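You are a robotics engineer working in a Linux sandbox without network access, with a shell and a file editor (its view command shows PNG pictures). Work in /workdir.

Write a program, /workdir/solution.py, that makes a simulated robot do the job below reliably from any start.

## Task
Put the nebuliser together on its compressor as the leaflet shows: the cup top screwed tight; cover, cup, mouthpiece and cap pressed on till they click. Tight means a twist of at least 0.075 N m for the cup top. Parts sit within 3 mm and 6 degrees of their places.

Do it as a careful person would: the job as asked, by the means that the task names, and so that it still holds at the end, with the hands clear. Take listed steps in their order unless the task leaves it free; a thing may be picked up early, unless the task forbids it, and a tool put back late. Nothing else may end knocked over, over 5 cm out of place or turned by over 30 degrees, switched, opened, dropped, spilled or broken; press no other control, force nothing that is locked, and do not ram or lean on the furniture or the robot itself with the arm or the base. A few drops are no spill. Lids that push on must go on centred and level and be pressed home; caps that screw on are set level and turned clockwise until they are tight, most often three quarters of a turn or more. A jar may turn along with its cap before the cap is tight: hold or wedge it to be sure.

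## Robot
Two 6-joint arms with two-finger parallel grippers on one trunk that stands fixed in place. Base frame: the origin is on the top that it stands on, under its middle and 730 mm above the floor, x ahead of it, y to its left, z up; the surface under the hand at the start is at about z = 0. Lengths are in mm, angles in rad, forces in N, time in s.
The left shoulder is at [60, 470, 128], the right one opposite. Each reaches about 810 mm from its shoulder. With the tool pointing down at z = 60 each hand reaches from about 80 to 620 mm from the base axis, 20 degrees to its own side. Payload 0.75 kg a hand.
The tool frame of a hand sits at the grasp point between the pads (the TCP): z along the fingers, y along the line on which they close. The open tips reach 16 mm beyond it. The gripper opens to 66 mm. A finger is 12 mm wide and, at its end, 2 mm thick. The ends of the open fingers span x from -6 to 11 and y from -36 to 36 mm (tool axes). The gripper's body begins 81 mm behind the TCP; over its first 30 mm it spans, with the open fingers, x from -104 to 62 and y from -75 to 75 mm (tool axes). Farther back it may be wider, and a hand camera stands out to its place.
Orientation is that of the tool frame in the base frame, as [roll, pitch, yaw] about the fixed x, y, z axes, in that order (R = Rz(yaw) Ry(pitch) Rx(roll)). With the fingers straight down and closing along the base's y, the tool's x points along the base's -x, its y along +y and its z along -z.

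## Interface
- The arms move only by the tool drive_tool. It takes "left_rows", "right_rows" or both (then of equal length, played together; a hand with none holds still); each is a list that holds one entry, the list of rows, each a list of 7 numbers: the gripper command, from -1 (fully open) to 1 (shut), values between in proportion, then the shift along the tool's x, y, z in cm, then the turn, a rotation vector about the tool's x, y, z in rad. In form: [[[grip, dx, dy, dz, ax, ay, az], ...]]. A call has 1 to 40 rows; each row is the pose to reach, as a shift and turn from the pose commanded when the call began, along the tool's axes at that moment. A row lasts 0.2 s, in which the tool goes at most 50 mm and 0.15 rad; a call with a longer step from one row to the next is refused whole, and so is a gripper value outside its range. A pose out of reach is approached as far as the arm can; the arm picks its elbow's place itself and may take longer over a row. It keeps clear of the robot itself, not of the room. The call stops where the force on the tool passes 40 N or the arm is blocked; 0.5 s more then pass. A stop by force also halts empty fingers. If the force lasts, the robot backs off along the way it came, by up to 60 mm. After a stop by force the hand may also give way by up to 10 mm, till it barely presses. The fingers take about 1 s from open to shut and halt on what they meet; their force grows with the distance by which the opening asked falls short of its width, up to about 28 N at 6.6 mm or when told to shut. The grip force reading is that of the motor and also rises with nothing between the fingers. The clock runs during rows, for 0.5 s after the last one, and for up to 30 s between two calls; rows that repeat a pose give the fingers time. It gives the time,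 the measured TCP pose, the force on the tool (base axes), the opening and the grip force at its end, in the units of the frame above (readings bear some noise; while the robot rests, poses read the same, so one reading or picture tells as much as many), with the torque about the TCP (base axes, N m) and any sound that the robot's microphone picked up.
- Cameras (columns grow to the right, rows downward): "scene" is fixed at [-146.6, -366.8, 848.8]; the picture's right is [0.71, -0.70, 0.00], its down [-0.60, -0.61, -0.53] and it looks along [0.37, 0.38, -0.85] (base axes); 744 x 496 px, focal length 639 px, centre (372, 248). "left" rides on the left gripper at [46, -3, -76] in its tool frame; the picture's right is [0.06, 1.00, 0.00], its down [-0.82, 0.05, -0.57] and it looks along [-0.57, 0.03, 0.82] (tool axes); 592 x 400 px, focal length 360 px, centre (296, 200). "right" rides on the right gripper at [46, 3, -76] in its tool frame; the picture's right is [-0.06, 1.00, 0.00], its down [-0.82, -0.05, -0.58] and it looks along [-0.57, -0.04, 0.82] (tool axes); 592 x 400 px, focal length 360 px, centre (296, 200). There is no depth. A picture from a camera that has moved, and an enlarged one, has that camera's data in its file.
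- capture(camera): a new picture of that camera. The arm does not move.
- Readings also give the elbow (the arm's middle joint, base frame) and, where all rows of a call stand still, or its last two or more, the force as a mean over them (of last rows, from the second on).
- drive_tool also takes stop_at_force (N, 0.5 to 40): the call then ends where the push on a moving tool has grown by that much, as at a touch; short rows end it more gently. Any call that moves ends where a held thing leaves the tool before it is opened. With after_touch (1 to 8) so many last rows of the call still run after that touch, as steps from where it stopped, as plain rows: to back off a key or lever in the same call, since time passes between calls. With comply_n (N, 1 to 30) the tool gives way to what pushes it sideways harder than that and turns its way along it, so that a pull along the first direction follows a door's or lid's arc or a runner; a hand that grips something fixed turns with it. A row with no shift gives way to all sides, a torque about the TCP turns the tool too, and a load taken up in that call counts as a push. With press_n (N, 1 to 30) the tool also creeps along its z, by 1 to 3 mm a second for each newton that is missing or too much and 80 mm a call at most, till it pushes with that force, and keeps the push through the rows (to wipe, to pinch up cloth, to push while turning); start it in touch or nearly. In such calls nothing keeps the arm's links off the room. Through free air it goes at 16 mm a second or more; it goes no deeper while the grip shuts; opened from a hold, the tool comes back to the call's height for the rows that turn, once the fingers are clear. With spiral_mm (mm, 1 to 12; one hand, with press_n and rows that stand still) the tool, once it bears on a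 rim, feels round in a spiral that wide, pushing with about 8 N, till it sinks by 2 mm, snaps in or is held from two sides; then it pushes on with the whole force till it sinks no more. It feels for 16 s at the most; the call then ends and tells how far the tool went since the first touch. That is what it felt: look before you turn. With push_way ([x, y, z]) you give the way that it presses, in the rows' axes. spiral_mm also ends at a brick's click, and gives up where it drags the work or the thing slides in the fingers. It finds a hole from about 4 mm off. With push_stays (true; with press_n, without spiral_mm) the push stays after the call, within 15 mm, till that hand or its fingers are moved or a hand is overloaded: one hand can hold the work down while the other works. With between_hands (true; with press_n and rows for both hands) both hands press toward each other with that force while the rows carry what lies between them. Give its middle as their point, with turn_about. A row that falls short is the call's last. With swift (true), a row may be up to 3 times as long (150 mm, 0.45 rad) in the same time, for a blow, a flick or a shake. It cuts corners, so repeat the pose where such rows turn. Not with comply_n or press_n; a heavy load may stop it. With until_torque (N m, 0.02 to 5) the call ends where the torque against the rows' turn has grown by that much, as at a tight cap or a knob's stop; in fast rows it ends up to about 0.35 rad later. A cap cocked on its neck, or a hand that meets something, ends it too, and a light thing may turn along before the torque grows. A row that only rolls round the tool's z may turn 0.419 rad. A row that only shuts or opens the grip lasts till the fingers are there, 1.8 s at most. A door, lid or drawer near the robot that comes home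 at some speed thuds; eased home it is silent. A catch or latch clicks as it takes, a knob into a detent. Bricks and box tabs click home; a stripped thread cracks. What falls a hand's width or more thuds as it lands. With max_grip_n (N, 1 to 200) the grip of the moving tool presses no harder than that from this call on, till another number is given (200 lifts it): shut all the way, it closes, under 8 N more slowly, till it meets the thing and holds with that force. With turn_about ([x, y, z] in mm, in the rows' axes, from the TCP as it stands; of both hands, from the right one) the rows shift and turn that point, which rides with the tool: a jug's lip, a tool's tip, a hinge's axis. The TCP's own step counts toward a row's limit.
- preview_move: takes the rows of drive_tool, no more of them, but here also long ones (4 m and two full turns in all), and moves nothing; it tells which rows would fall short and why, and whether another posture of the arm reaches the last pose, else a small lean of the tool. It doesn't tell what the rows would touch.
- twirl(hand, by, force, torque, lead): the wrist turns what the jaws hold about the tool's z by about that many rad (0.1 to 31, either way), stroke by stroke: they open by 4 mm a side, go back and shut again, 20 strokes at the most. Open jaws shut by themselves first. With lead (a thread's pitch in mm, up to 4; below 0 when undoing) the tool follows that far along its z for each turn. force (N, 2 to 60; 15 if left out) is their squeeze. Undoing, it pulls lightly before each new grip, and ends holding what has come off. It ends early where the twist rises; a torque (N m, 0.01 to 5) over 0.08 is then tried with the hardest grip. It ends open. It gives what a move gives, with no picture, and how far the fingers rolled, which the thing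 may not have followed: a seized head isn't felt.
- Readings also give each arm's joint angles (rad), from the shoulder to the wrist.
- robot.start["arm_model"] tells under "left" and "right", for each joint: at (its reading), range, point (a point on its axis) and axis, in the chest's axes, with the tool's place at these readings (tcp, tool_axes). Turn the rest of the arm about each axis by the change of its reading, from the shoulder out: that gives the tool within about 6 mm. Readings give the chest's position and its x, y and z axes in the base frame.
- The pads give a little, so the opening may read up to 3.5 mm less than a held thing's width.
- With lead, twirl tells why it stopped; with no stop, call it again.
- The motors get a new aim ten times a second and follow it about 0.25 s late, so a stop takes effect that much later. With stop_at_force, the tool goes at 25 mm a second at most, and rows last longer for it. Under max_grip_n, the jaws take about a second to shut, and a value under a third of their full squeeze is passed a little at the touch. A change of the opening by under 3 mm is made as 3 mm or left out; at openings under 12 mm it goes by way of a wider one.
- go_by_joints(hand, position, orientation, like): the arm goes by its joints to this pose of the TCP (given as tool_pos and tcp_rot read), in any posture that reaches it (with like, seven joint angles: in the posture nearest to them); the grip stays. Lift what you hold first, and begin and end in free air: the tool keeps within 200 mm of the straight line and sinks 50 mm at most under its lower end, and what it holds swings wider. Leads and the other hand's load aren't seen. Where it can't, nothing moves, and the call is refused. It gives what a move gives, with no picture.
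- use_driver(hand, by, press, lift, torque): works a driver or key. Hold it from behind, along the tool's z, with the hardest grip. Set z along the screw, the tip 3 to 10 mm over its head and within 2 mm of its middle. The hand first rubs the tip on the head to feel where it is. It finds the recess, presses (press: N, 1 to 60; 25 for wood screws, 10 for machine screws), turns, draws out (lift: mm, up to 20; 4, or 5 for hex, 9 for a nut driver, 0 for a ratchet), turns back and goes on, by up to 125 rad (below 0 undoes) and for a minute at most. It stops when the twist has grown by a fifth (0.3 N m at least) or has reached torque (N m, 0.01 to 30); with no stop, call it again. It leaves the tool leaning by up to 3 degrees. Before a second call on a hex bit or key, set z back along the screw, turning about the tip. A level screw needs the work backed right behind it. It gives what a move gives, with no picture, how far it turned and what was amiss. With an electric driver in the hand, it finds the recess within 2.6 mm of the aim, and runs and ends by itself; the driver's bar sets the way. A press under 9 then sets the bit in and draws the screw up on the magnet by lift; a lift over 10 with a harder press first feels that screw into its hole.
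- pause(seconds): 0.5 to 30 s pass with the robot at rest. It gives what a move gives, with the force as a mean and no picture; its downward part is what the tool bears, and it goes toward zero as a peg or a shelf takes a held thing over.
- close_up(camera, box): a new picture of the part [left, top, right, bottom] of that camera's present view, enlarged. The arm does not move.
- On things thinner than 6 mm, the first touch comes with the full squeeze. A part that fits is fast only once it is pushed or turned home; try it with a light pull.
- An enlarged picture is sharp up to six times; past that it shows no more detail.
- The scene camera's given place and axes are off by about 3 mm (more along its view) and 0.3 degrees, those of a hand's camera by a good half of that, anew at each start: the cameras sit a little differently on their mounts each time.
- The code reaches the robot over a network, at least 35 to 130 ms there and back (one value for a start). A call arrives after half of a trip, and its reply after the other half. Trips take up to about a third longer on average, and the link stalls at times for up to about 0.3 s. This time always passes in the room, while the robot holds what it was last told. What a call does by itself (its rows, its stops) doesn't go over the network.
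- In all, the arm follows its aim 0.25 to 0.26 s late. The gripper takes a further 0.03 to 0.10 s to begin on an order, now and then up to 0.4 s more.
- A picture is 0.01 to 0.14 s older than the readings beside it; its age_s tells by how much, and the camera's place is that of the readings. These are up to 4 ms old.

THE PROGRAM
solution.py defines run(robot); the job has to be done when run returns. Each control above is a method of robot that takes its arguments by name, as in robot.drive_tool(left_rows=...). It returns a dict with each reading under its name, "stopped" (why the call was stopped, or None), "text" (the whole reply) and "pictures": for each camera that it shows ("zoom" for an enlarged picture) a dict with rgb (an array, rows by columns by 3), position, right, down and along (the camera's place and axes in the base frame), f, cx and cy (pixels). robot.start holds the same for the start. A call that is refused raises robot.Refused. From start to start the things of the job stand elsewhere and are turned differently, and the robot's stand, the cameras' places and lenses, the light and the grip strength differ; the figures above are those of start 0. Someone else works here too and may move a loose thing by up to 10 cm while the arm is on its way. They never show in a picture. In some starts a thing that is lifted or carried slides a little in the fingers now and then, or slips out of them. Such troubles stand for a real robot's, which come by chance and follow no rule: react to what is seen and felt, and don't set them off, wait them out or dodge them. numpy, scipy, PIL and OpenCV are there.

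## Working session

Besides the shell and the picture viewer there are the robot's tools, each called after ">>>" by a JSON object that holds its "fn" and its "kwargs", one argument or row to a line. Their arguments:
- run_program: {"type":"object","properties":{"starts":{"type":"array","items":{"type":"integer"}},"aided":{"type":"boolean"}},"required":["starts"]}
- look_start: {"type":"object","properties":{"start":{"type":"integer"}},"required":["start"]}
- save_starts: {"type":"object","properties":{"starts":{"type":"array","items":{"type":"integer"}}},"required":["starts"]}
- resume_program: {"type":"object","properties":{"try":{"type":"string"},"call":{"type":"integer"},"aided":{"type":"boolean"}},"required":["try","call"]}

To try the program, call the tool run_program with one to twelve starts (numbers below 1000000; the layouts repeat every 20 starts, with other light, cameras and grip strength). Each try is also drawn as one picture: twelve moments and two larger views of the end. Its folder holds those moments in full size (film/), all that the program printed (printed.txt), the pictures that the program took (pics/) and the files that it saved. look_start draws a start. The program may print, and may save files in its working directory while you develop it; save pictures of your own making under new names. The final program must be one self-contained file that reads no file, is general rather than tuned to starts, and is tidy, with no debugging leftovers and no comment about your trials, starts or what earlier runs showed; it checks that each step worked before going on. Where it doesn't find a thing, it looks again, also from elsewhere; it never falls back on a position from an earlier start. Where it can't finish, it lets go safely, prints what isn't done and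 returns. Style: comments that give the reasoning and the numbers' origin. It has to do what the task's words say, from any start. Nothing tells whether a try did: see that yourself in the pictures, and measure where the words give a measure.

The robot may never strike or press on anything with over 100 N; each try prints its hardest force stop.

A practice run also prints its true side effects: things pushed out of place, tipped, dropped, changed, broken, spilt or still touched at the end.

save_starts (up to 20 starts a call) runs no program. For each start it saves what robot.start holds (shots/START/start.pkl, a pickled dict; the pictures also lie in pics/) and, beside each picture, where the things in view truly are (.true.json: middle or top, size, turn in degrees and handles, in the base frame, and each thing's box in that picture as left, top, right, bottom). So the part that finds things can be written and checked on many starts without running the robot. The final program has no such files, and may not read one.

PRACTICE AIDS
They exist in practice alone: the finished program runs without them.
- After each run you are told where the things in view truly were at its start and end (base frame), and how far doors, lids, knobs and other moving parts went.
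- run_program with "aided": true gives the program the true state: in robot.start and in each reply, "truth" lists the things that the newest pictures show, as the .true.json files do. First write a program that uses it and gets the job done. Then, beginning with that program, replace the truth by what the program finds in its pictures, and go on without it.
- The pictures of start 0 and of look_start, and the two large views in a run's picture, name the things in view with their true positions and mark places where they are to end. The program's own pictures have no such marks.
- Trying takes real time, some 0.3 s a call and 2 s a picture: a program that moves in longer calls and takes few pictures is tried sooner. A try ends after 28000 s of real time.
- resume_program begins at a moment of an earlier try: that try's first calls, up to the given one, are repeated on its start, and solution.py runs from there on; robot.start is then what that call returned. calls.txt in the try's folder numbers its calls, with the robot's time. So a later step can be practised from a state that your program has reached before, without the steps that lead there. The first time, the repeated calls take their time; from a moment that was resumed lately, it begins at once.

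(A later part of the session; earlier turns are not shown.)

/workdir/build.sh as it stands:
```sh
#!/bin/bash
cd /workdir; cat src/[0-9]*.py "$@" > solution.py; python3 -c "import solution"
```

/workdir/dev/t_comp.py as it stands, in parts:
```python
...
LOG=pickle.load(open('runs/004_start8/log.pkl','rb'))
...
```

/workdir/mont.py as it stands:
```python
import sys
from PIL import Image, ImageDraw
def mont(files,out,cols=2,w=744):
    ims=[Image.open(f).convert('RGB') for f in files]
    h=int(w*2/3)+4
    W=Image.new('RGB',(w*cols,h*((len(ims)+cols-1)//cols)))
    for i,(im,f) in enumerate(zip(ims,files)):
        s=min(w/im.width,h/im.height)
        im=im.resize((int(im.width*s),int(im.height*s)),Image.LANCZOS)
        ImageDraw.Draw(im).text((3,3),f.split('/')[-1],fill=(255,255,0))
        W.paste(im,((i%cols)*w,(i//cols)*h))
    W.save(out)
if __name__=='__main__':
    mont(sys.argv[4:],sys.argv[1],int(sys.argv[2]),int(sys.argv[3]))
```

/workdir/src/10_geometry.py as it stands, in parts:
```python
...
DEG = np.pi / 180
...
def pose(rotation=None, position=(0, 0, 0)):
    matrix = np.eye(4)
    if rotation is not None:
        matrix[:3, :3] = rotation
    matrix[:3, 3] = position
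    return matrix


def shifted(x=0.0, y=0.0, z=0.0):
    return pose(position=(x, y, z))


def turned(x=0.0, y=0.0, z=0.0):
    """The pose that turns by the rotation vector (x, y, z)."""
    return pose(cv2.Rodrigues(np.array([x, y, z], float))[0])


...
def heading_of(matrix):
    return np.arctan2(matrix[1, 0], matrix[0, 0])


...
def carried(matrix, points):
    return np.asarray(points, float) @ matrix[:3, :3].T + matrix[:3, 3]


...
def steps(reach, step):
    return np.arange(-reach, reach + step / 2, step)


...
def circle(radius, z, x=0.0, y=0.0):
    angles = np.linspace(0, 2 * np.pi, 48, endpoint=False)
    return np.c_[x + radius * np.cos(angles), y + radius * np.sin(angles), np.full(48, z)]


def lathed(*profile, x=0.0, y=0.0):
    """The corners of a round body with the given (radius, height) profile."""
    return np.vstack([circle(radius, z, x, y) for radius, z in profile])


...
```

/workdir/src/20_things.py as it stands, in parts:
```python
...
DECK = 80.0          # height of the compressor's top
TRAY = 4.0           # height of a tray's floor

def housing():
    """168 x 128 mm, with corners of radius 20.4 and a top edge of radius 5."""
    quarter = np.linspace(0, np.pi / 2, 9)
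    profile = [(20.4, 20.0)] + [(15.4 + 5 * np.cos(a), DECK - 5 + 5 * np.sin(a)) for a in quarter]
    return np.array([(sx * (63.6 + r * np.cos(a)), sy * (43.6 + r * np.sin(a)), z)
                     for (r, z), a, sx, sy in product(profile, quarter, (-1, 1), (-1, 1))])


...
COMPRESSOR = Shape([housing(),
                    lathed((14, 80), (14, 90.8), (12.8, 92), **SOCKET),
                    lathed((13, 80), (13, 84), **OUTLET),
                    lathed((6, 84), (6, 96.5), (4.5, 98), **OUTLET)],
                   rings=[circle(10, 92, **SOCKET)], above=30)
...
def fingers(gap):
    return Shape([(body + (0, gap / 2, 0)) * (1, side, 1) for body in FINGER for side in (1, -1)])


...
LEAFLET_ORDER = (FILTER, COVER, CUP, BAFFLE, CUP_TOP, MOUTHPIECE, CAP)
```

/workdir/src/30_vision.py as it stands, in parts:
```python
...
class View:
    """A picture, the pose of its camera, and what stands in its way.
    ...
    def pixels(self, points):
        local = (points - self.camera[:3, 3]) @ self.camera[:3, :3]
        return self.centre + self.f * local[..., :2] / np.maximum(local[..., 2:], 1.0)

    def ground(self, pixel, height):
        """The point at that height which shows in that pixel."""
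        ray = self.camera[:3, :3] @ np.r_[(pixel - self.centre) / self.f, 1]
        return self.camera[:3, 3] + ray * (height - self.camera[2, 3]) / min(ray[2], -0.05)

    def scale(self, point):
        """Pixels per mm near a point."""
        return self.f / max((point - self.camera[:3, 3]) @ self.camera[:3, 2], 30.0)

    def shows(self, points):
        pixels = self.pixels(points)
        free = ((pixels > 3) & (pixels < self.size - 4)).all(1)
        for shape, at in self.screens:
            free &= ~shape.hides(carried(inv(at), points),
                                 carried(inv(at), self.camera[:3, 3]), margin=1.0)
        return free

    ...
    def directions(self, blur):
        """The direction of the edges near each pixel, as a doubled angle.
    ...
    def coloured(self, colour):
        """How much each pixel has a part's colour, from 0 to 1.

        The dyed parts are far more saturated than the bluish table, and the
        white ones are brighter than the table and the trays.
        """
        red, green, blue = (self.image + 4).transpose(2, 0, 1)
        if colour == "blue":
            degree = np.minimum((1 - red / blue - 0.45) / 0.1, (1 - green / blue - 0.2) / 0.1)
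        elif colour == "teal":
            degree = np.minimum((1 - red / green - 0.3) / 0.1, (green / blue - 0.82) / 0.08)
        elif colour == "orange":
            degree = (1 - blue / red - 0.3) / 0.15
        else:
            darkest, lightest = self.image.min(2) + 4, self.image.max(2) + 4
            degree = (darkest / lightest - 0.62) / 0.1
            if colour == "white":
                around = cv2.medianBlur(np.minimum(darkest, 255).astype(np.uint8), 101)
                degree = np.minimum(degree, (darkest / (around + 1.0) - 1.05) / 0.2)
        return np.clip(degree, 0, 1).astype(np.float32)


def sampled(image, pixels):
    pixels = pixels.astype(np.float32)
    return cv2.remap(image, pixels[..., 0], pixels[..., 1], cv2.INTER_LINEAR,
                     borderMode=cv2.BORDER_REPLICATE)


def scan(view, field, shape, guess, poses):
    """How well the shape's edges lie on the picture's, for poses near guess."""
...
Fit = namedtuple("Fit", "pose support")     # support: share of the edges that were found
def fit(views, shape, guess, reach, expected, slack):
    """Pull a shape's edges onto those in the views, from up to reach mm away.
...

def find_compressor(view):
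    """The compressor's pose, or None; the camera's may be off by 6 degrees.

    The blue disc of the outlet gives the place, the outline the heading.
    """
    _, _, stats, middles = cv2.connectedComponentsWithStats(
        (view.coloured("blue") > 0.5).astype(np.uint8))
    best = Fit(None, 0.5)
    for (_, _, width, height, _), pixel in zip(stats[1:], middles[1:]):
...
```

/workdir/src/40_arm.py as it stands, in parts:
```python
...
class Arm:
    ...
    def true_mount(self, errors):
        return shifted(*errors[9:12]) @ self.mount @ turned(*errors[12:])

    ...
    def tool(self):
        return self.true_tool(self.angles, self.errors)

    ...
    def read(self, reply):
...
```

```bash
cd /workdir && ls -l build.sh; cat dev/t_comp.py; cat solution.py; ls shots/0 shots/0/pics; cat shots/0/pics/000_scene.true.json | head -c 3500; ls runs/008_start14 runs/007_start18; ls pics
```

```text
-rw-r--r-- 1 agent agent 92 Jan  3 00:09 build.sh
import sys,pickle,time; sys.path.insert(0,'.')
exec(''.join(open(f'src/{f}').read() for f in('10_geometry.py','20_things.py','30_vision.py','40_arm.py')))
np.set_printoptions(suppress=True,precision=2)
LOG=pickle.load(open('runs/004_start8/log.pkl','rb'))
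class Rb: start=LOG[0]
for side in('left','right'):
    A=Arm(Rb,side); S=[]
    for d in LOG:
        if d['tag']!='snap' or d['side']!=side: continue
        A.read(d['last']); v=View(d['pictures'][side],A.tool@A.mount,[(fingers(66),A.tool)])
        t=time.time(); c=find_compressor(v)
        print(side,None if c is None else (c[:3,3],round(heading_of(c)/DEG,1),round(fit([v],COMPRESSOR,c,1,c,[9]*6).support,2)),round(time.time()-t,2))
        if c is not None: S.append((A.angles,inv(v.camera)@c))
    t=time.time(); c,e=A.calibrate(S); print(c[:3,3],heading_of(c)/DEG,e,A.errors[:9]/DEG,A.errors[9:12],time.time()-t)
ims=[]
L=pickle.load(open('runs/008_start18/log.pkl','rb')); Rb.start=L[0]; A=Arm(Rb,'right')
for d in L:
    if d['tag']=='snap':
        v=View(d['pictures']['right'],A.mount,[(fingers(d['last']['right_finger_gap']),np.eye(4))])
        g=np.stack(np.meshgrid(np.arange(4,588,6),np.arange(4,396,6)),-1).reshape(-1,2)
        P=carried(A.mount,np.c_[(g-v.centre)/v.f,np.ones(len(g))]*300); im=d['pictures']['right']['rgb'].copy()
        for p in g[~v.shows(P)]: cv2.circle(im,tuple(p),1,(255,0,0),-1)
        ims.append(im)
cv2.imwrite('pics/m.png',np.hstack([ims[0],ims[2]])[:,:,::-1])
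import numpy as np, pickle
from scipy.spatial.transform import Rotation as Rot
LOG=[]
def down(yaw=0.0,lean=0.0):
    return Rot.from_euler('z',yaw).as_matrix()@np.diag([-1.,1,-1])@Rot.from_euler('y',lean).as_matrix()
class Arm:
    def __init__(s,robot,side):
        s.robot=robot; s.side=side; s.r=robot.start; s.grip=-1
        s.cp=s.pos+[0,0,3]; s.cR=down()
    @property
    def pos(s): return np.array(s.r[s.side+'_tool_pos'])
    @property
    def R(s): return Rot.from_euler('xyz',s.r[s.side+'_tcp_rot']).as_matrix()
    def log(s,tag,r):
        d={k:v for k,v in r.items() if k not in('pictures',)}
        d['pictures']={c:{a:b for a,b in p.items()} for c,p in r.get('pictures',{}).items()}
        d['tag']=tag; d['side']=s.side; d['cp']=s.cp.copy(); d['cR']=s.cR.copy(); d['last']={k:v for k,v in s.r.items() if k!='pictures'}
        LOG.append(d)
    def cmd(s,p,R=None,hold=1,step=30,tag='move',**kw):
        R=s.cR if R is None else R
        d=s.cR.T@(np.array(p,float)-s.cp); w=Rot.from_matrix(s.cR.T@R).as_rotvec()
        n=int(max(1,np.ceil(np.linalg.norm(d)/step),np.ceil(np.linalg.norm(w)/0.13)))
        rows=[[s.grip,*(d*k/n/10),*(w*k/n)] for k in list(range(1,n+1))+[n]*hold]
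        s.r=s.robot.drive_tool(**{s.side+'_rows':[[[float(x) for x in r] for r in rows]]},**kw)
        s.cp=np.array(p,float); s.cR=R
        s.log(tag,s.r)
        if tag=="xmove": print(tag,s.side,'t',s.r['time'],'cmd',s.cp.round(1),'err',(s.pos-s.cp).round(1),np.degrees(Rot.from_matrix(s.R@R.T).as_rotvec()).round(2),'F',s.r[s.side+'_force'],s.r['stopped'] or '')
    def snap(s,tag='snap'):
        r=s.robot.capture(camera=s.side); s.log(tag,r); return r
def pose(R=None,t=(0,0,0)):
    T=np.eye(4)
    if R is not None: T[:3,:3]=R
    T[:3,3]=t; return T
def turn(w): return Rot.from_rotvec(w).as_matrix()
def rvec(R): return Rot.from_matrix(R[:3,:3]).as_rotvec()
def fk(m,q):
    T=np.eye(4); ax=[];pt=[]
    for k,i in enumerate((0,1,3,4,5,6)):
        a=np.array(m['axis'][i]);p=np.array(m['point'][i])+[0,0,128]; R=turn(a*(q[k]-m['at'][i]))
        ax.append(T[:3,:3]@a);pt.append(T[:3,:3]@p+T[:3,3]); T=T@pose(R,p-R@p)
    T=T@pose(Rot.from_matrix(np.array(m['tool_axes']).T).as_matrix(),np.array(m['tcp'])+[0,0,128]); ax=np.array(ax)
    return T,np.r_[np.cross(ax,T[:3,3]-np.array(pt)).T,ax.T]
def ik(m,G,q):
    q=np.array(q,float)
    for _ in range(60):
        T,J=fk(m,q); d=np.linalg.solve(J,np.r_[(G-T)[:3,3],rvec(G[:3,:3]@T[:3,:3].T)]); q+=d/max(1,abs(d).max()/.2)
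        if abs(d).max()<1e-7: break
    return q
def run(robot):
    L=Arm(robot,'left'); R=Arm(robot,'right'); L.log('start',robot.start); m=robot.start['arm_model']['left']
    print(robot.preview_move(left_rows=[[[-1,0,0,0,0,0,0],[-1,0,-40,0,0,0,0]]]))
    for A,sg in((R,-1),(L,1)):
        A.cp=np.array([250,300*sg,250.]); A.cR=down()
        A.r=robot.go_by_joints(hand=A.side,position=A.cp.tolist(),orientation=Rot.from_matrix(A.cR).as_euler('xyz').tolist())
        print(A.r['time'],A.r['stopped'],A.pos,A.r[A.side+'_tcp_rot'],[k for k in A.r if 'left' not in k and 'right' not in k])
    rng=np.random.default_rng(0)
    for r,z,lean in((300,150,-.3),(430,150,-.3),(520,150,-.3),(620,150,-.6)):
        az=np.radians(-65)
        L.cmd([60+r*np.cos(az),470+r*np.sin(az),z+20],down(az,lean))
        q0=ik(m,pose(L.cR,L.cp),np.delete(L.r['left_joint angles'],2))
        for k in range(20):
            T=fk(m,q0+rng.uniform(-1,1,6)*.04)[0]
            L.cmd(T[:3,3],T[:3,:3],hold=k%2,step=10,tag=f'j{r}')
    L.cmd([250,200,200],down(-1.571,0))
    p=robot.start['pictures']['scene']
    def zoom(X,h=50):
        d=np.array(X)-p['position']; u,v=p['cx']+p['f']*d@p['right']/(d@p['along']),p['cy']+p['f']*d@p['down']/(d@p['along'])
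        R.log('zoom',robot.close_up(camera='scene',box=[int(u-1.5*h),int(v-h),int(u+1.5*h),int(v+h)]))
    X=np.array([300,-230,250.]); e=X-p['position']; e/=np.linalg.norm(e); h=np.cross([0,0,1],e); h/=np.linalg.norm(h); z=np.cross(h,e)
    R.cmd(X,np.array([np.cross(e,z),e,z]).T); zoom(X-20*z)
    R.cmd(X,np.array([-e,np.cross(z,-e),z]).T)
    for g in(-1,-.3,.4,1):
        R.grip=g; R.cmd(X,hold=3); zoom(X-20*z); R.snap(); print(g,R.r['right_finger_gap'],R.r['right_finger_force'])
    pickle.dump(LOG,open('log.pkl','wb'))
shots/0:
pics
start.pkl

shots/0/pics:
000_left.json
000_left.png
000_left.true.json
000_right.json
000_right.png
000_right.true.json
000_scene.json
000_scene.png
000_scene.true.json
{"time_s": 0.0, "things": [{"name": "nebuliser compressor", "centre": [207.0, -10.0, 49.0], "size": [170.0, 130.0, 98.0], "yaw": -5.0, "tilt": 0, "foot_top_z": [0.0, 98.0], "box": [306, 184, 442, 319]}, {"name": "air filter", "centre": [243.0, 144.0, 15.0], "size": [19.0, 19.0, 22.0], "yaw": -87.0, "tilt": 0, "foot_top_z": [4.0, 26.0], "box": [318, 180, 330, 197]}, {"name": "baffle", "centre": [338.0, 235.0, 29.0], "size": [19.0, 19.0, 50.0], "yaw": -87.0, "tilt": 0, "foot_top_z": [4.0, 54.0], "box": [323, 110, 335, 136]}, {"name": "filter cover", "centre": [242.0, 228.0, 18.0], "size": [34.0, 34.0, 27.0], "yaw": -87.0, "tilt": 0, "foot_top_z": [4.0, 31.0], "box": [279, 146, 301, 172]}, {"name": "nebuliser cup", "centre": [340.0, 155.0, 32.0], "size": [42.0, 42.0, 56.0], "yaw": -87.0, "tilt": 0, "foot_top_z": [4.0, 60.0], "box": [349, 125, 374, 162]}, {"name": "cup top", "centre": [297.0, -217.0, 27.0], "size": [49.0, 49.0, 46.0], "yaw": -110.0, "tilt": 0, "foot_top_z": [4.0, 50.0], "box": [500, 290, 536, 327]}, {"name": "mouthpiece", "centre": [231.0, -282.0, 29.0], "size":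 [28.0, 72.0, 50.0], "yaw": -110.0, "tilt": 0, "foot_top_z": [4.0, 54.0], "box": [501, 344, 555, 383]}, {"name": "valve cap", "centre": [201.0, -174.0, 12.0], "size": [28.0, 28.0, 15.0], "yaw": -105.0, "tilt": 0, "foot_top_z": [4.0, 19.0], "box": [442, 321, 463, 343]}, {"name": "nebuliser leaflet", "centre": [518.0, -62.0, 133.0], "size": [420.0, 193.0, 265.0], "yaw": -89.0, "tilt": 0, "foot_top_z": [0.0, 265.0], "box": [398, 0, 731, 258]}, {"name": "filter tray", "centre": [292.0, 188.0, 7.0], "size": [190.0, 210.0, 14.0], "yaw": -87.0, "tilt": 0, "foot_top_z": [0.0, 14.0], "box": [248, 99, 408, 226]}, {"name": "mouthpiece tray", "centre": [238.0, -238.0, 7.0], "size": [190.0, 210.0, 14.0], "yaw": -110.0, "tilt": 0, "foot_top_z": [0.0, 14.0], "box": [410, 268, 587, 436]}]}runs/007_start18:
calls.txt
film
film.png
log.pkl
pics
printed.txt
solution.py

runs/008_start14:
calls.txt
film
film.png
log.pkl
pics
printed.txt
solution.py
leaf.png
m.png
scenes0.png
scenes1.png
```

View /workdir/start0/pics/000_scene.png

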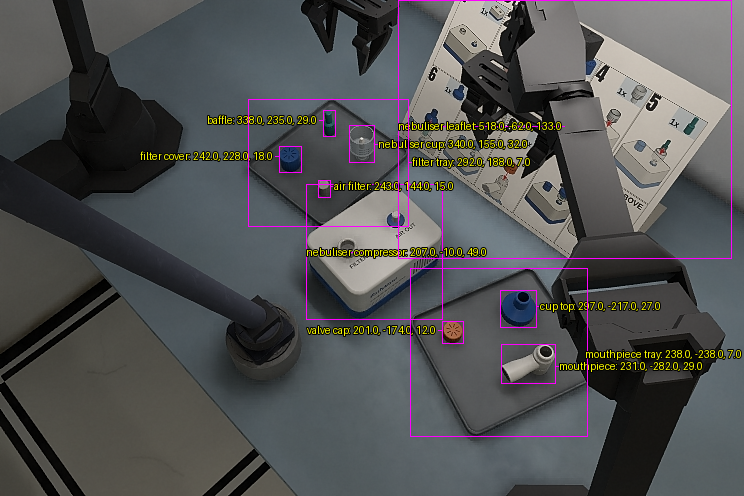

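```bash
cd /workdir && chmod +x build.sh; python3 dev/t_comp.py; ls runs/004_start8/pics | grep png | tr '\n' ' '; for d in runs/005_start1 runs/003_start18 runs/006_start7; do echo $d; ls $d/pics | grep png | tr '\n' ' '; done; nproc; free -g
```

```text
left None 0.35
left (array([218.69, -11.57,  -6.  ]), np.float64(-126.1), np.float64(0.88)) 0.23
left None 0.0
left (array([224.92, -14.63,  -6.05]), np.float64(-126.1), np.float64(0.85)) 0.49
left (array([222.26, -17.99,  -4.37]), np.float64(-126.5), np.float64(0.83)) 0.34
left (array([226.92, -19.53,  -5.66]), np.float64(-126.2), np.float64(0.85)) 0.21
left (array([222.5 , -19.9 ,  -5.81]), np.float64(-126.5), np.float64(0.85)) 0.2
left (array([224.94, -24.8 ,  -5.56]), np.float64(-126.3), np.float64(0.84)) 0.21
left (array([220.24, -21.9 ,  -6.99]), np.float64(-126.4), np.float64(0.84)) 0.21
left (array([213.84, -13.33,  -5.68]), np.float64(-126.2), np.float64(0.89)) 0.34
left None 0.0
left None 0.23
[206.41 -19.44   0.  ] -130.30544733747408 1.7420117742489827 [-0.01 -0.82  0.26  1.7   0.59 -3.77  0.21 -0.04  0.3 ] [ 0.41 -0.19 -1.95] 1.0485732555389404
right None 0.17
right (array([215.86,  -6.01,   1.71]), np.float64(-130.2), np.float64(0.89)) 0.35
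right None 0.0
right (array([217.08,  -5.29,   1.8 ]), np.float64(-130.0), np.float64(0.89)) 0.35
right (array([215.11,  -6.31,   4.32]), np.float64(-129.3), np.float64(0.82)) 0.78
right (array([217.51,  -4.98,   1.77]), np.float64(-129.5), np.float64(0.89)) 0.21
right (array([216.36,  -7.65,   3.94]), np.float64(-129.2), np.float64(0.82)) 0.35
right (array([217.38,  -4.54,   2.06]), np.float64(-129.2), np.float64(0.87)) 0.21
right (array([217.64,  -7.03,   1.14]), np.float64(-129.5), np.float64(0.84)) 0.2
right (array([215.79,  -5.82,   1.61]), np.float64(-130.1), np.float64(0.86)) 0.21
right (array([212.95,  -4.87,   2.42]), np.float64(-129.4), np.float64(0.85)) 0.2
right None 0.18
[203.94 -16.22   0.  ] -129.45831084861163 1.8236930222750423 [ 0.01  0.1   0.11  1.16  1.85  0.08 -0.08  0.11 -0.22] [-0.98  1.83  0.61] 1.0052907466888428
000_left.png 000_right.png 000_scene.png 003_left.png 006_left.png 008_left.png 010_left.png 013_left.png 015_left.png 017_left.png 020_left.png 022_left.png 025_left.png 027_left.png 029_left.png 039_left.png 041_left.png 050_left.png 052_left.png 062_left.png 064_left.png 073_left.png 076_left.png 085_left.png 087_left.png 097_left.png 099_left.png 103_right.png 105_right.png 107_right.png 110_right.png 112_right.png 114_right.png 117_right.png 119_right.png 121_right.png 124_right.png 126_right.png 128_right.png runs/005_start1
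000_left.png 000_right.png 000_scene.png 004_zoom.png 005_zoom.png 006_zoom.png 007_zoom.png 008_zoom.png 009_zoom.png 010_zoom.png 011_zoom.png 012_zoom.png 013_zoom.png 014_zoom.png 015_zoom.png runs/003_start18
000_left.png 000_right.png 000_scene.png 001_scene.png 002_zoom.png 003_zoom.png 004_zoom.png 005_zoom.png 006_zoom.png 007_zoom.png 008_zoom.png 009_zoom.png 010_zoom.png 011_zoom.png 012_zoom.png 013_zoom.png 014_zoom.png 015_zoom.png 016_zoom.png 017_zoom.png 018_zoom.png 019_zoom.png runs/006_start7
000_left.png 000_right.png 000_scene.png 2
               total        used        free      shared  buff/cache   available
Mem:               3           0           3           0           0           3
Swap:              0           0           0
```

View /workdir/pics/leaf.png

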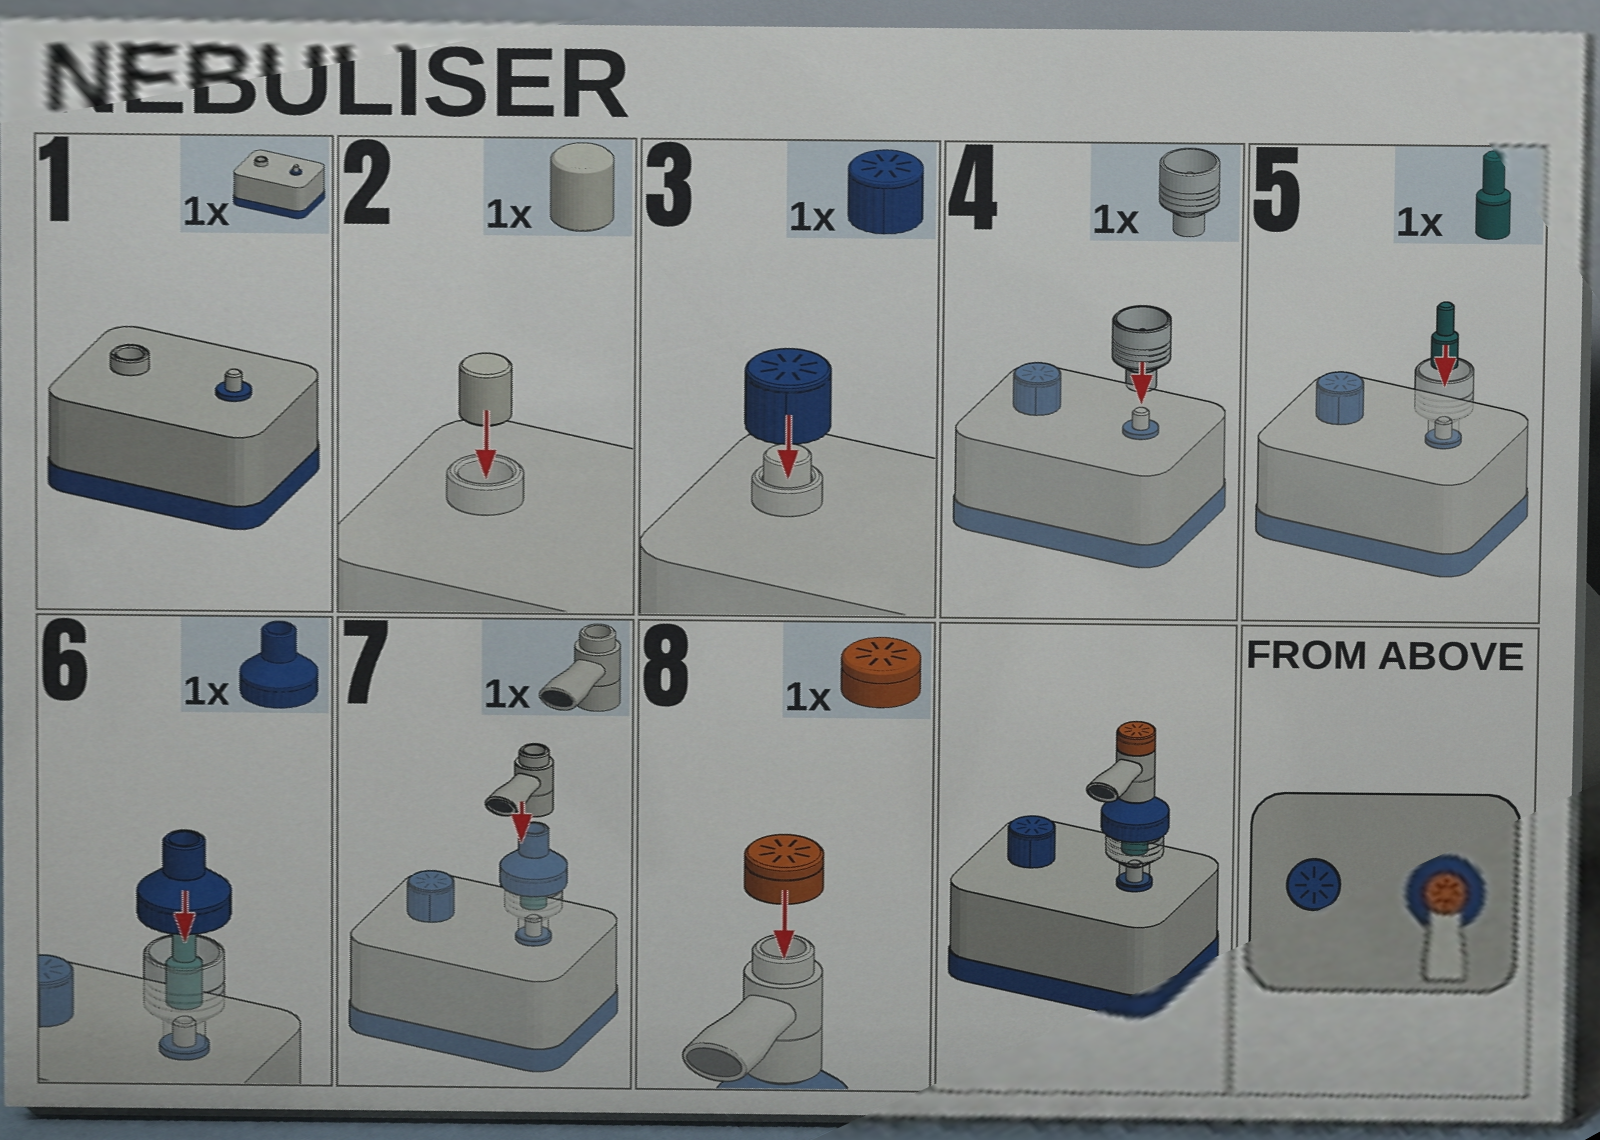

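```bash
cd /workdir && python3 mont.py pics/m.png 4 440 runs/004_start8/pics/{003_left,008_left,027_left,029_left,103_right,107_right,128_right,006_left}.png
```

```text
(no output)
```

View /workdir/pics/m.png

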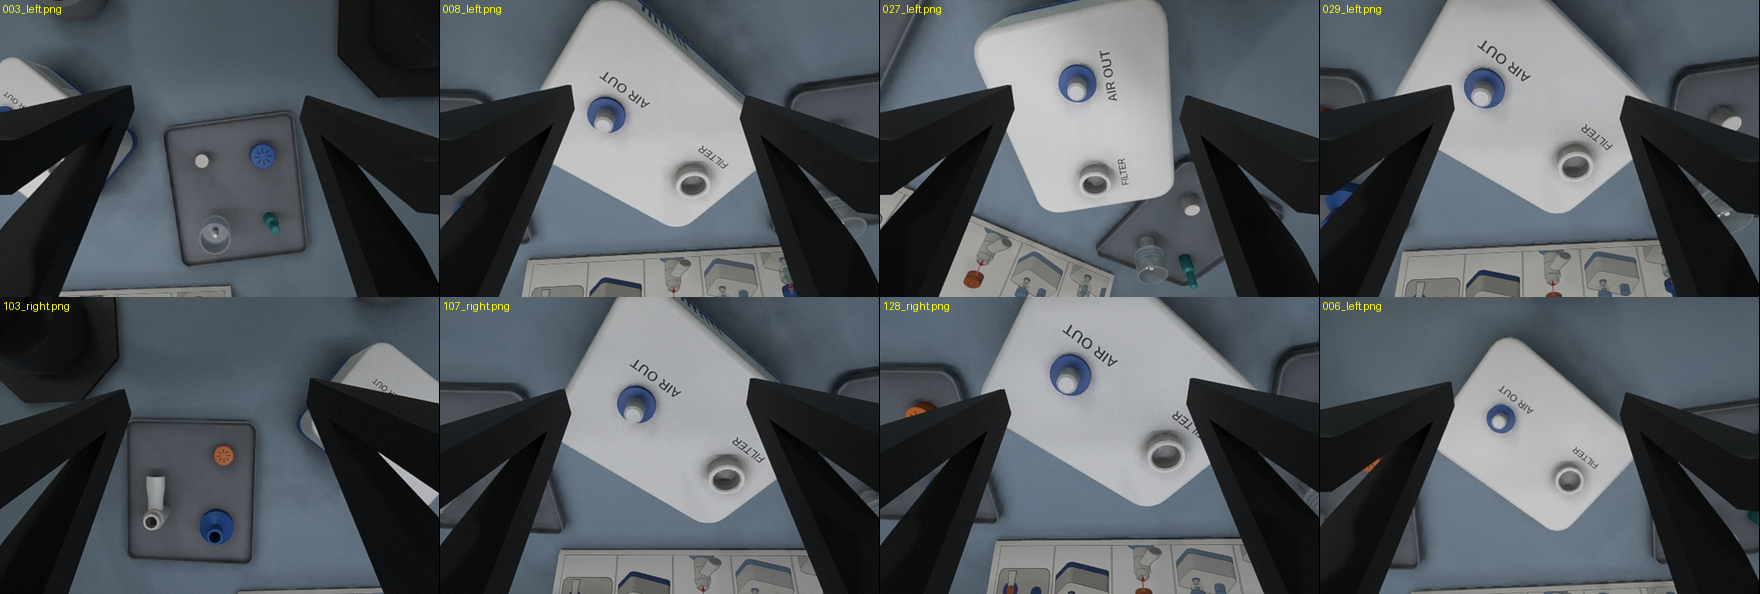

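```bash
cd /workdir && python3 -c "
import cv2,numpy as np
for f,(x,y) in (('008_left',(606-440,101)),('027_left',(1078-880,69)),('107_right',(636-440,390-297)),('006_left',(1501-1320,408-297))):
    im=cv2.imread(f'runs/004_start8/pics/{f}.png')[:,:,::-1]; x=int(x*592/440); y=int(y*592/440)
    print(f,im[y-1:y+2,x-2:x+3].mean((0,1)).round(), 'table',im[320:330,250:260].mean((0,1)).round(),'white',im[200:205,300:305].mean((0,1)).round())
"
python3 mont.py pics/m.png 5 380 $(for i in 0 1 2 3 4 5 6 7 8 9; do echo shots/$i/pics/000_left.png shots/$i/pics/000_right.png; done)
```

```text
008_left [ 69.  90. 135.] table [102. 116. 130.] white [196. 196. 196.]
027_left [ 59.  82. 130.] table [ 99. 112. 125.] white [194. 194. 196.]
107_right [ 61.  81. 127.] table [ 91. 105. 119.] white [180. 182. 185.]
006_left [ 47.  72. 119.] table [107. 122. 136.] white [186. 187. 188.]
```

View /workdir/pics/m.png

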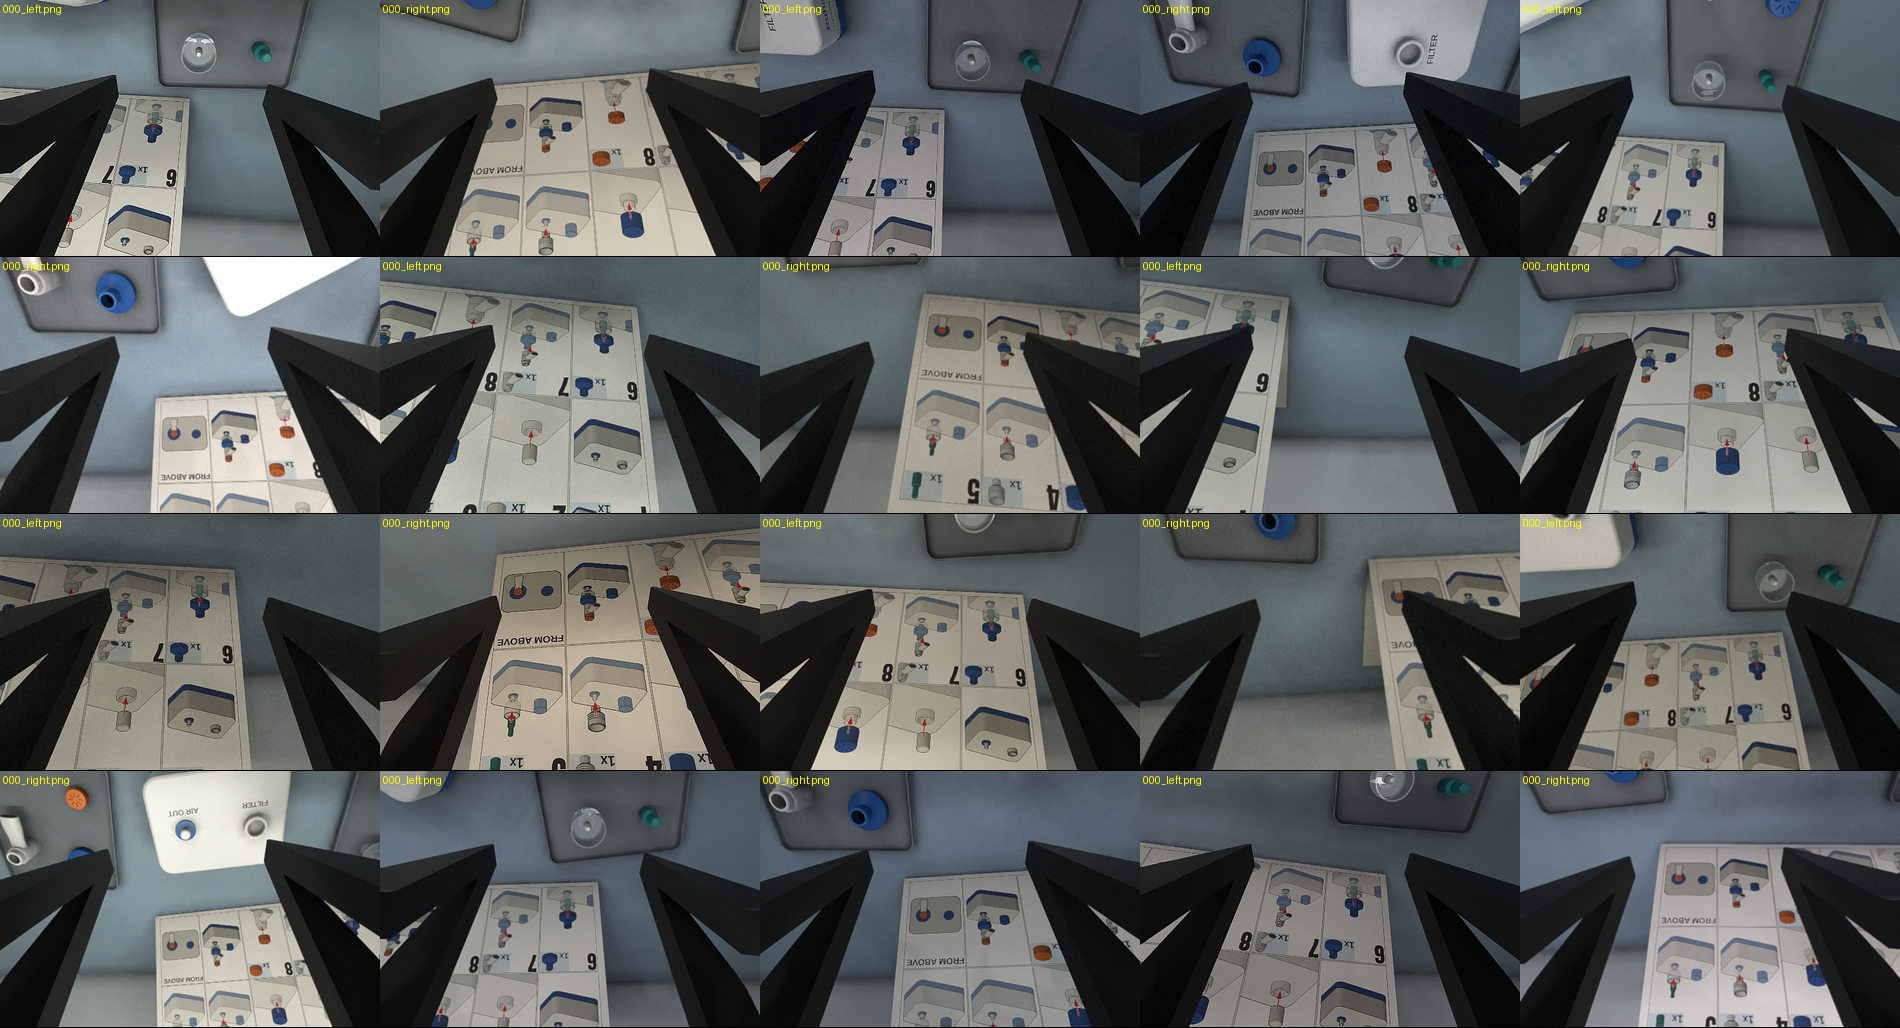

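```bash
cd /workdir && python3 - <<'E'
s=open('src/30_vision.py').read()
s=s[:s.index('def find_compressor')]
s=s.replace('degree = np.minimum((1 - red / blue - 0.45) / 0.1, (1 - green / blue - 0.2) / 0.1)','degree = np.minimum((1 - red / blue - 0.33) / 0.15, (1 - green / blue - 0.18) / 0.1)')
s+='''def find_compressor(view, shape):
    """The compressor's pose, or None; the camera's may be off by 6 degrees.

    Its top is sought as a bright oblong in a plan of the table.  The edges
    of shape then give the exact pose, and tell which end is which.
    """
    cell = 4.0
    x, y = np.meshgrid(250 + steps(320, cell), steps(360, cell))
    plan = np.dstack([x, y, np.full(x.shape, DECK - 2)])
    known = view.shows(plan.reshape(-1, 3)).reshape(x.shape)
    light = sampled(view.image.min(2), view.pixels(plan))
    level = cv2.threshold(light[known].astype(np.uint8), 0, 1, cv2.THRESH_OTSU)[0]
    bright = (known * np.clip(5 * (light / (level + 1) - 1), -1, 1)).astype(np.float32)
    around = np.dstack(np.meshgrid(steps(124, cell), steps(124, cell)))
    headings = np.arange(0, 180, 5) * DEG
    merit = []
    for heading in headings:
        beyond = norm(np.maximum(abs(around @ turned(z=heading)[:2, :2]) - CORNER, 0), axis=2) - 20
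        stencil = np.where(abs(beyond) < 18, -np.sign(beyond), 0.2 * (beyond < 0))
        merit.append(cv2.filter2D(bright, -1, stencil, borderType=cv2.BORDER_CONSTANT))
    merit = np.array(merit)
    best = Fit(None, 0.55)
    for _ in range(3):
        turn, row, column = np.unravel_index(merit.argmax(), merit.shape)
        merit[:, norm(plan - plan[row, column], axis=2) < 40] = -np.inf
        for heading in headings[turn] + np.array([0, np.pi]):
            guess = shifted(*plan[row, column, :2]) @ turned(z=heading)
            if not view.shows(carried(guess, [(-45, 0, DECK), (40, 0, DECK)])).all():
                continue         # without socket and outlet the ends look alike
            slack = [30, 30, 30, 0.1, 0.1, 0.1]
            rough = fit([view], shape, guess, 10, guess, slack)
            found = fit([view], shape, rough.pose, 5, guess, slack)
            if found.support > best.support:
                best = found
    return best.pose


def likeness(view, tint, part, poses):
    """From 0 to 1: at these poses the part's colour fills its outline, and ends there."""
    def mean_tint(points):
        placed = points @ poses[:, :3, :3].transpose(0, 2, 1) + poses[:, None, :3, 3]
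        return sampled(tint, view.pixels(placed)).mean(1)

    inside = mean_tint(lathed((5, 0.3 * part.height), (5, 0.7 * part.height))[::6])
    if part.colour == "clear":
        return inside
    towards = carried(inv(poses[len(poses) // 2]), view.camera[:3, 3]) - (0, 0, part.height / 2)
    across = np.linalg.svd(towards[None])[2][1:]
    halo = circle(np.hypot(part.radius, part.height / 2) + 4, 0)[::3, :2] @ across
    return np.clip(inside - 1.5 * mean_tint(halo + (0, 0, part.height / 2)), 0, 1)


def find_part(view, part, around, reach):
    """The likeliest Fit of a part that stands within reach mm of a point, or None."""
    step, tile = 2.5, 40.0
    field = view.directions(max(2.0, step * view.scale(np.r_[around[:2], TRAY])))
    tint = view.coloured(part.colour)
    grid = np.array([shifted(x, y) for x, y in product(steps(tile / 2, step), repeat=2)])
    headings = [0.0] if part.round else np.arange(0, 360, 8) * DEG
    trials = []
    for x, y in product(steps(tile * round(reach / tile), tile), repeat=2):
        middle = shifted(around[0] + x, around[1] + y, TRAY)
        places = middle @ grid
        places = places[view.shows(places[:, :3, 3] + (0, 0, part.height / 2))]
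        like = likeness(view, tint, part, places) if len(places) else np.zeros(0)
        places, like = places[like > 0.3], like[like > 0.3]
        for heading in headings if len(places) else []:
            spin = turned(z=heading)
            merit = scan(view, field, part.shape, middle @ spin, places @ spin) * np.sqrt(like)
            trials.append((merit.max(), places[merit.argmax()] @ spin))
    trials.sort(key=lambda trial: -trial[0])
    fits = [fit([view], part.shape, guess, step, guess, [5, 5, 1, 0.003, 0.003, 0.1])
            for merit, guess in trials[:3] if merit > 0.1]
    return max((found for found in fits if found.support > 0.5),
               key=lambda found: found.support, default=None)


'''
open('src/30_vision.py','w').write(s)
s=open('src/20_things.py').read()
s=s.replace('''TRAY = 4.0 ''','''CORNER = (63.6, 43.6)    # centre of a rounded corner of the housing
TRAY = 4.0 ''').replace("(sx * (63.6 + r * np.cos(a)), sy * (43.6 + r * np.sin(a)), z)","(sx * (CORNER[0] + r * np.cos(a)), sy * (CORNER[1] + r * np.sin(a)), z)")
open('src/20_things.py','w').write(s)
s=open('dev/t_comp.py').read()
s=s[:s.index('ims=[]')].replace('find_compressor(v)','find_compressor(v,COMPRESSOR)')
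s+='''    for d in LOG:
        if d['tag']!='snap' or d['side']!=side: continue
        A.read(d['last']); v=View(d['pictures'][side],A.tool@A.true_mount(A.errors),[(fingers(66),A.tool),(COMPRESSOR,c)])
        for p in LEAFLET_ORDER:
            t=time.time(); f=find_part(v,p,v.ground(v.centre,0),240); print(p.name,f and (f.pose[:3,3],round(heading_of(f.pose)/DEG),round(f.support,2)),round(time.time()-t,2))
        break
'''
open('dev/t_comp.py','w').write(s)
E
python3 dev/t_comp.py | sed 's/np.float64//g'; python3 -c "
import json
for t in json.load(open('shots/8/pics/000_scene.true.json'))['things']: print(t['name'],t['centre'],t['yaw'])"
```

```text
left None 0.27
left (array([218.69, -11.57,  -6.01]), (-126.1), (0.88)) 0.61
left (array([219.58, -16.16,  -3.61]), (-126.3), (0.84)) 0.59
left (array([224.91, -14.62,  -6.05]), (-126.1), (0.85)) 0.44
left (array([222.26, -17.99,  -4.38]), (-126.5), (0.82)) 0.36
left (array([226.92, -19.53,  -5.66]), (-126.2), (0.85)) 0.62
left (array([222.5 , -19.91,  -5.81]), (-126.5), (0.85)) 0.6
left (array([224.94, -24.8 ,  -5.56]), (-126.3), (0.84)) 0.64
left (array([220.24, -21.9 ,  -6.99]), (-126.4), (0.84)) 0.29
left (array([213.84, -13.33,  -5.68]), (-126.2), (0.89)) 0.47
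left (array([216.42, -16.03,  -4.49]), (-126.2), (0.85)) 0.64
left (array([219.59, -16.96,  -4.18]), (-126.4), (0.86)) 0.58
[206.93 -19.77   0.  ] -130.21950494506714 1.797645818249742 [-0.01 -0.52  0.05  1.65  0.6  -3.71  0.09  0.    0.34] [ 0.75 -0.12 -2.44] 1.6091187000274658
air filter (array([243.36, 172.41,   3.86]), 0, (0.82)) 0.43
filter cover (array([237.46, 256.5 ,   2.92]), 0, (0.92)) 0.39
cup (array([340.69, 189.58,   1.78]), -1, (0.84)) 0.95
baffle (array([333.05, 269.69,   3.63]), 0, (0.9)) 0.38
cup top None 0.45
mouthpiece None 6.61
valve cap None 0.34
right None 0.37
right (array([215.86,  -6.01,   1.71]), (-130.2), (0.89)) 0.45
right (array([213.32,  -5.58,   3.89]), (-129.3), (0.83)) 0.6
right (array([217.08,  -5.29,   1.79]), (-130.0), (0.89)) 0.62
right (array([215.11,  -6.31,   4.32]), (-129.3), (0.82)) 0.62
right (array([217.51,  -4.98,   1.77]), (-129.5), (0.89)) 0.62
right (array([216.35,  -7.64,   3.94]), (-129.2), (0.82)) 0.61
right (array([217.38,  -4.54,   2.06]), (-129.2), (0.87)) 0.46
right (array([217.64,  -7.03,   1.14]), (-129.5), (0.84)) 0.29
right (array([215.79,  -5.82,   1.61]), (-130.1), (0.86)) 0.45
right (array([212.96,  -4.86,   2.42]), (-129.4), (0.85)) 0.29
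right (array([214.04,  -6.1 ,   3.26]), (-129.3), (0.84)) 0.62
[203.9  -16.06   0.  ] -129.49672042799793 1.665656776364936 [ 0.01  0.13 -0.01  1.18  1.88  0.14 -0.07  0.16 -0.15] [-0.91  1.92  0.7 ] 1.4389116764068604
air filter None 0.42
filter cover None 0.37
cup None 0.95
baffle None 0.33
cup top (array([ 342.76, -231.29,    2.93]), 0, (0.93)) 0.41
mouthpiece (array([ 320.6 , -314.21,    3.37]), -92, (0.81)) 5.14
valve cap (array([ 238.89, -218.31,    3.46]), 0, (0.9)) 0.38
nebuliser compressor [213.0, -18.0, 49.0] -130.0
air filter [249.0, 174.0, 15.0] -83.0
baffle [337.0, 272.0, 29.0] -83.0
filter cover [242.0, 258.0, 18.0] -83.0
nebuliser cup [345.0, 192.0, 32.0] -83.0
cup top [351.0, -234.0, 27.0] -93.0
mouthpiece [307.0, -316.0, 29.0] -93.0
valve cap [247.0, -220.0, 12.0] -89.0
filter tray [295.0, 222.0, 7.0] -83.0
mouthpiece tray [301.0, -272.0, 7.0] -93.0
nebuliser leaflet [545.0, 7.0, 133.0] -88.0
```

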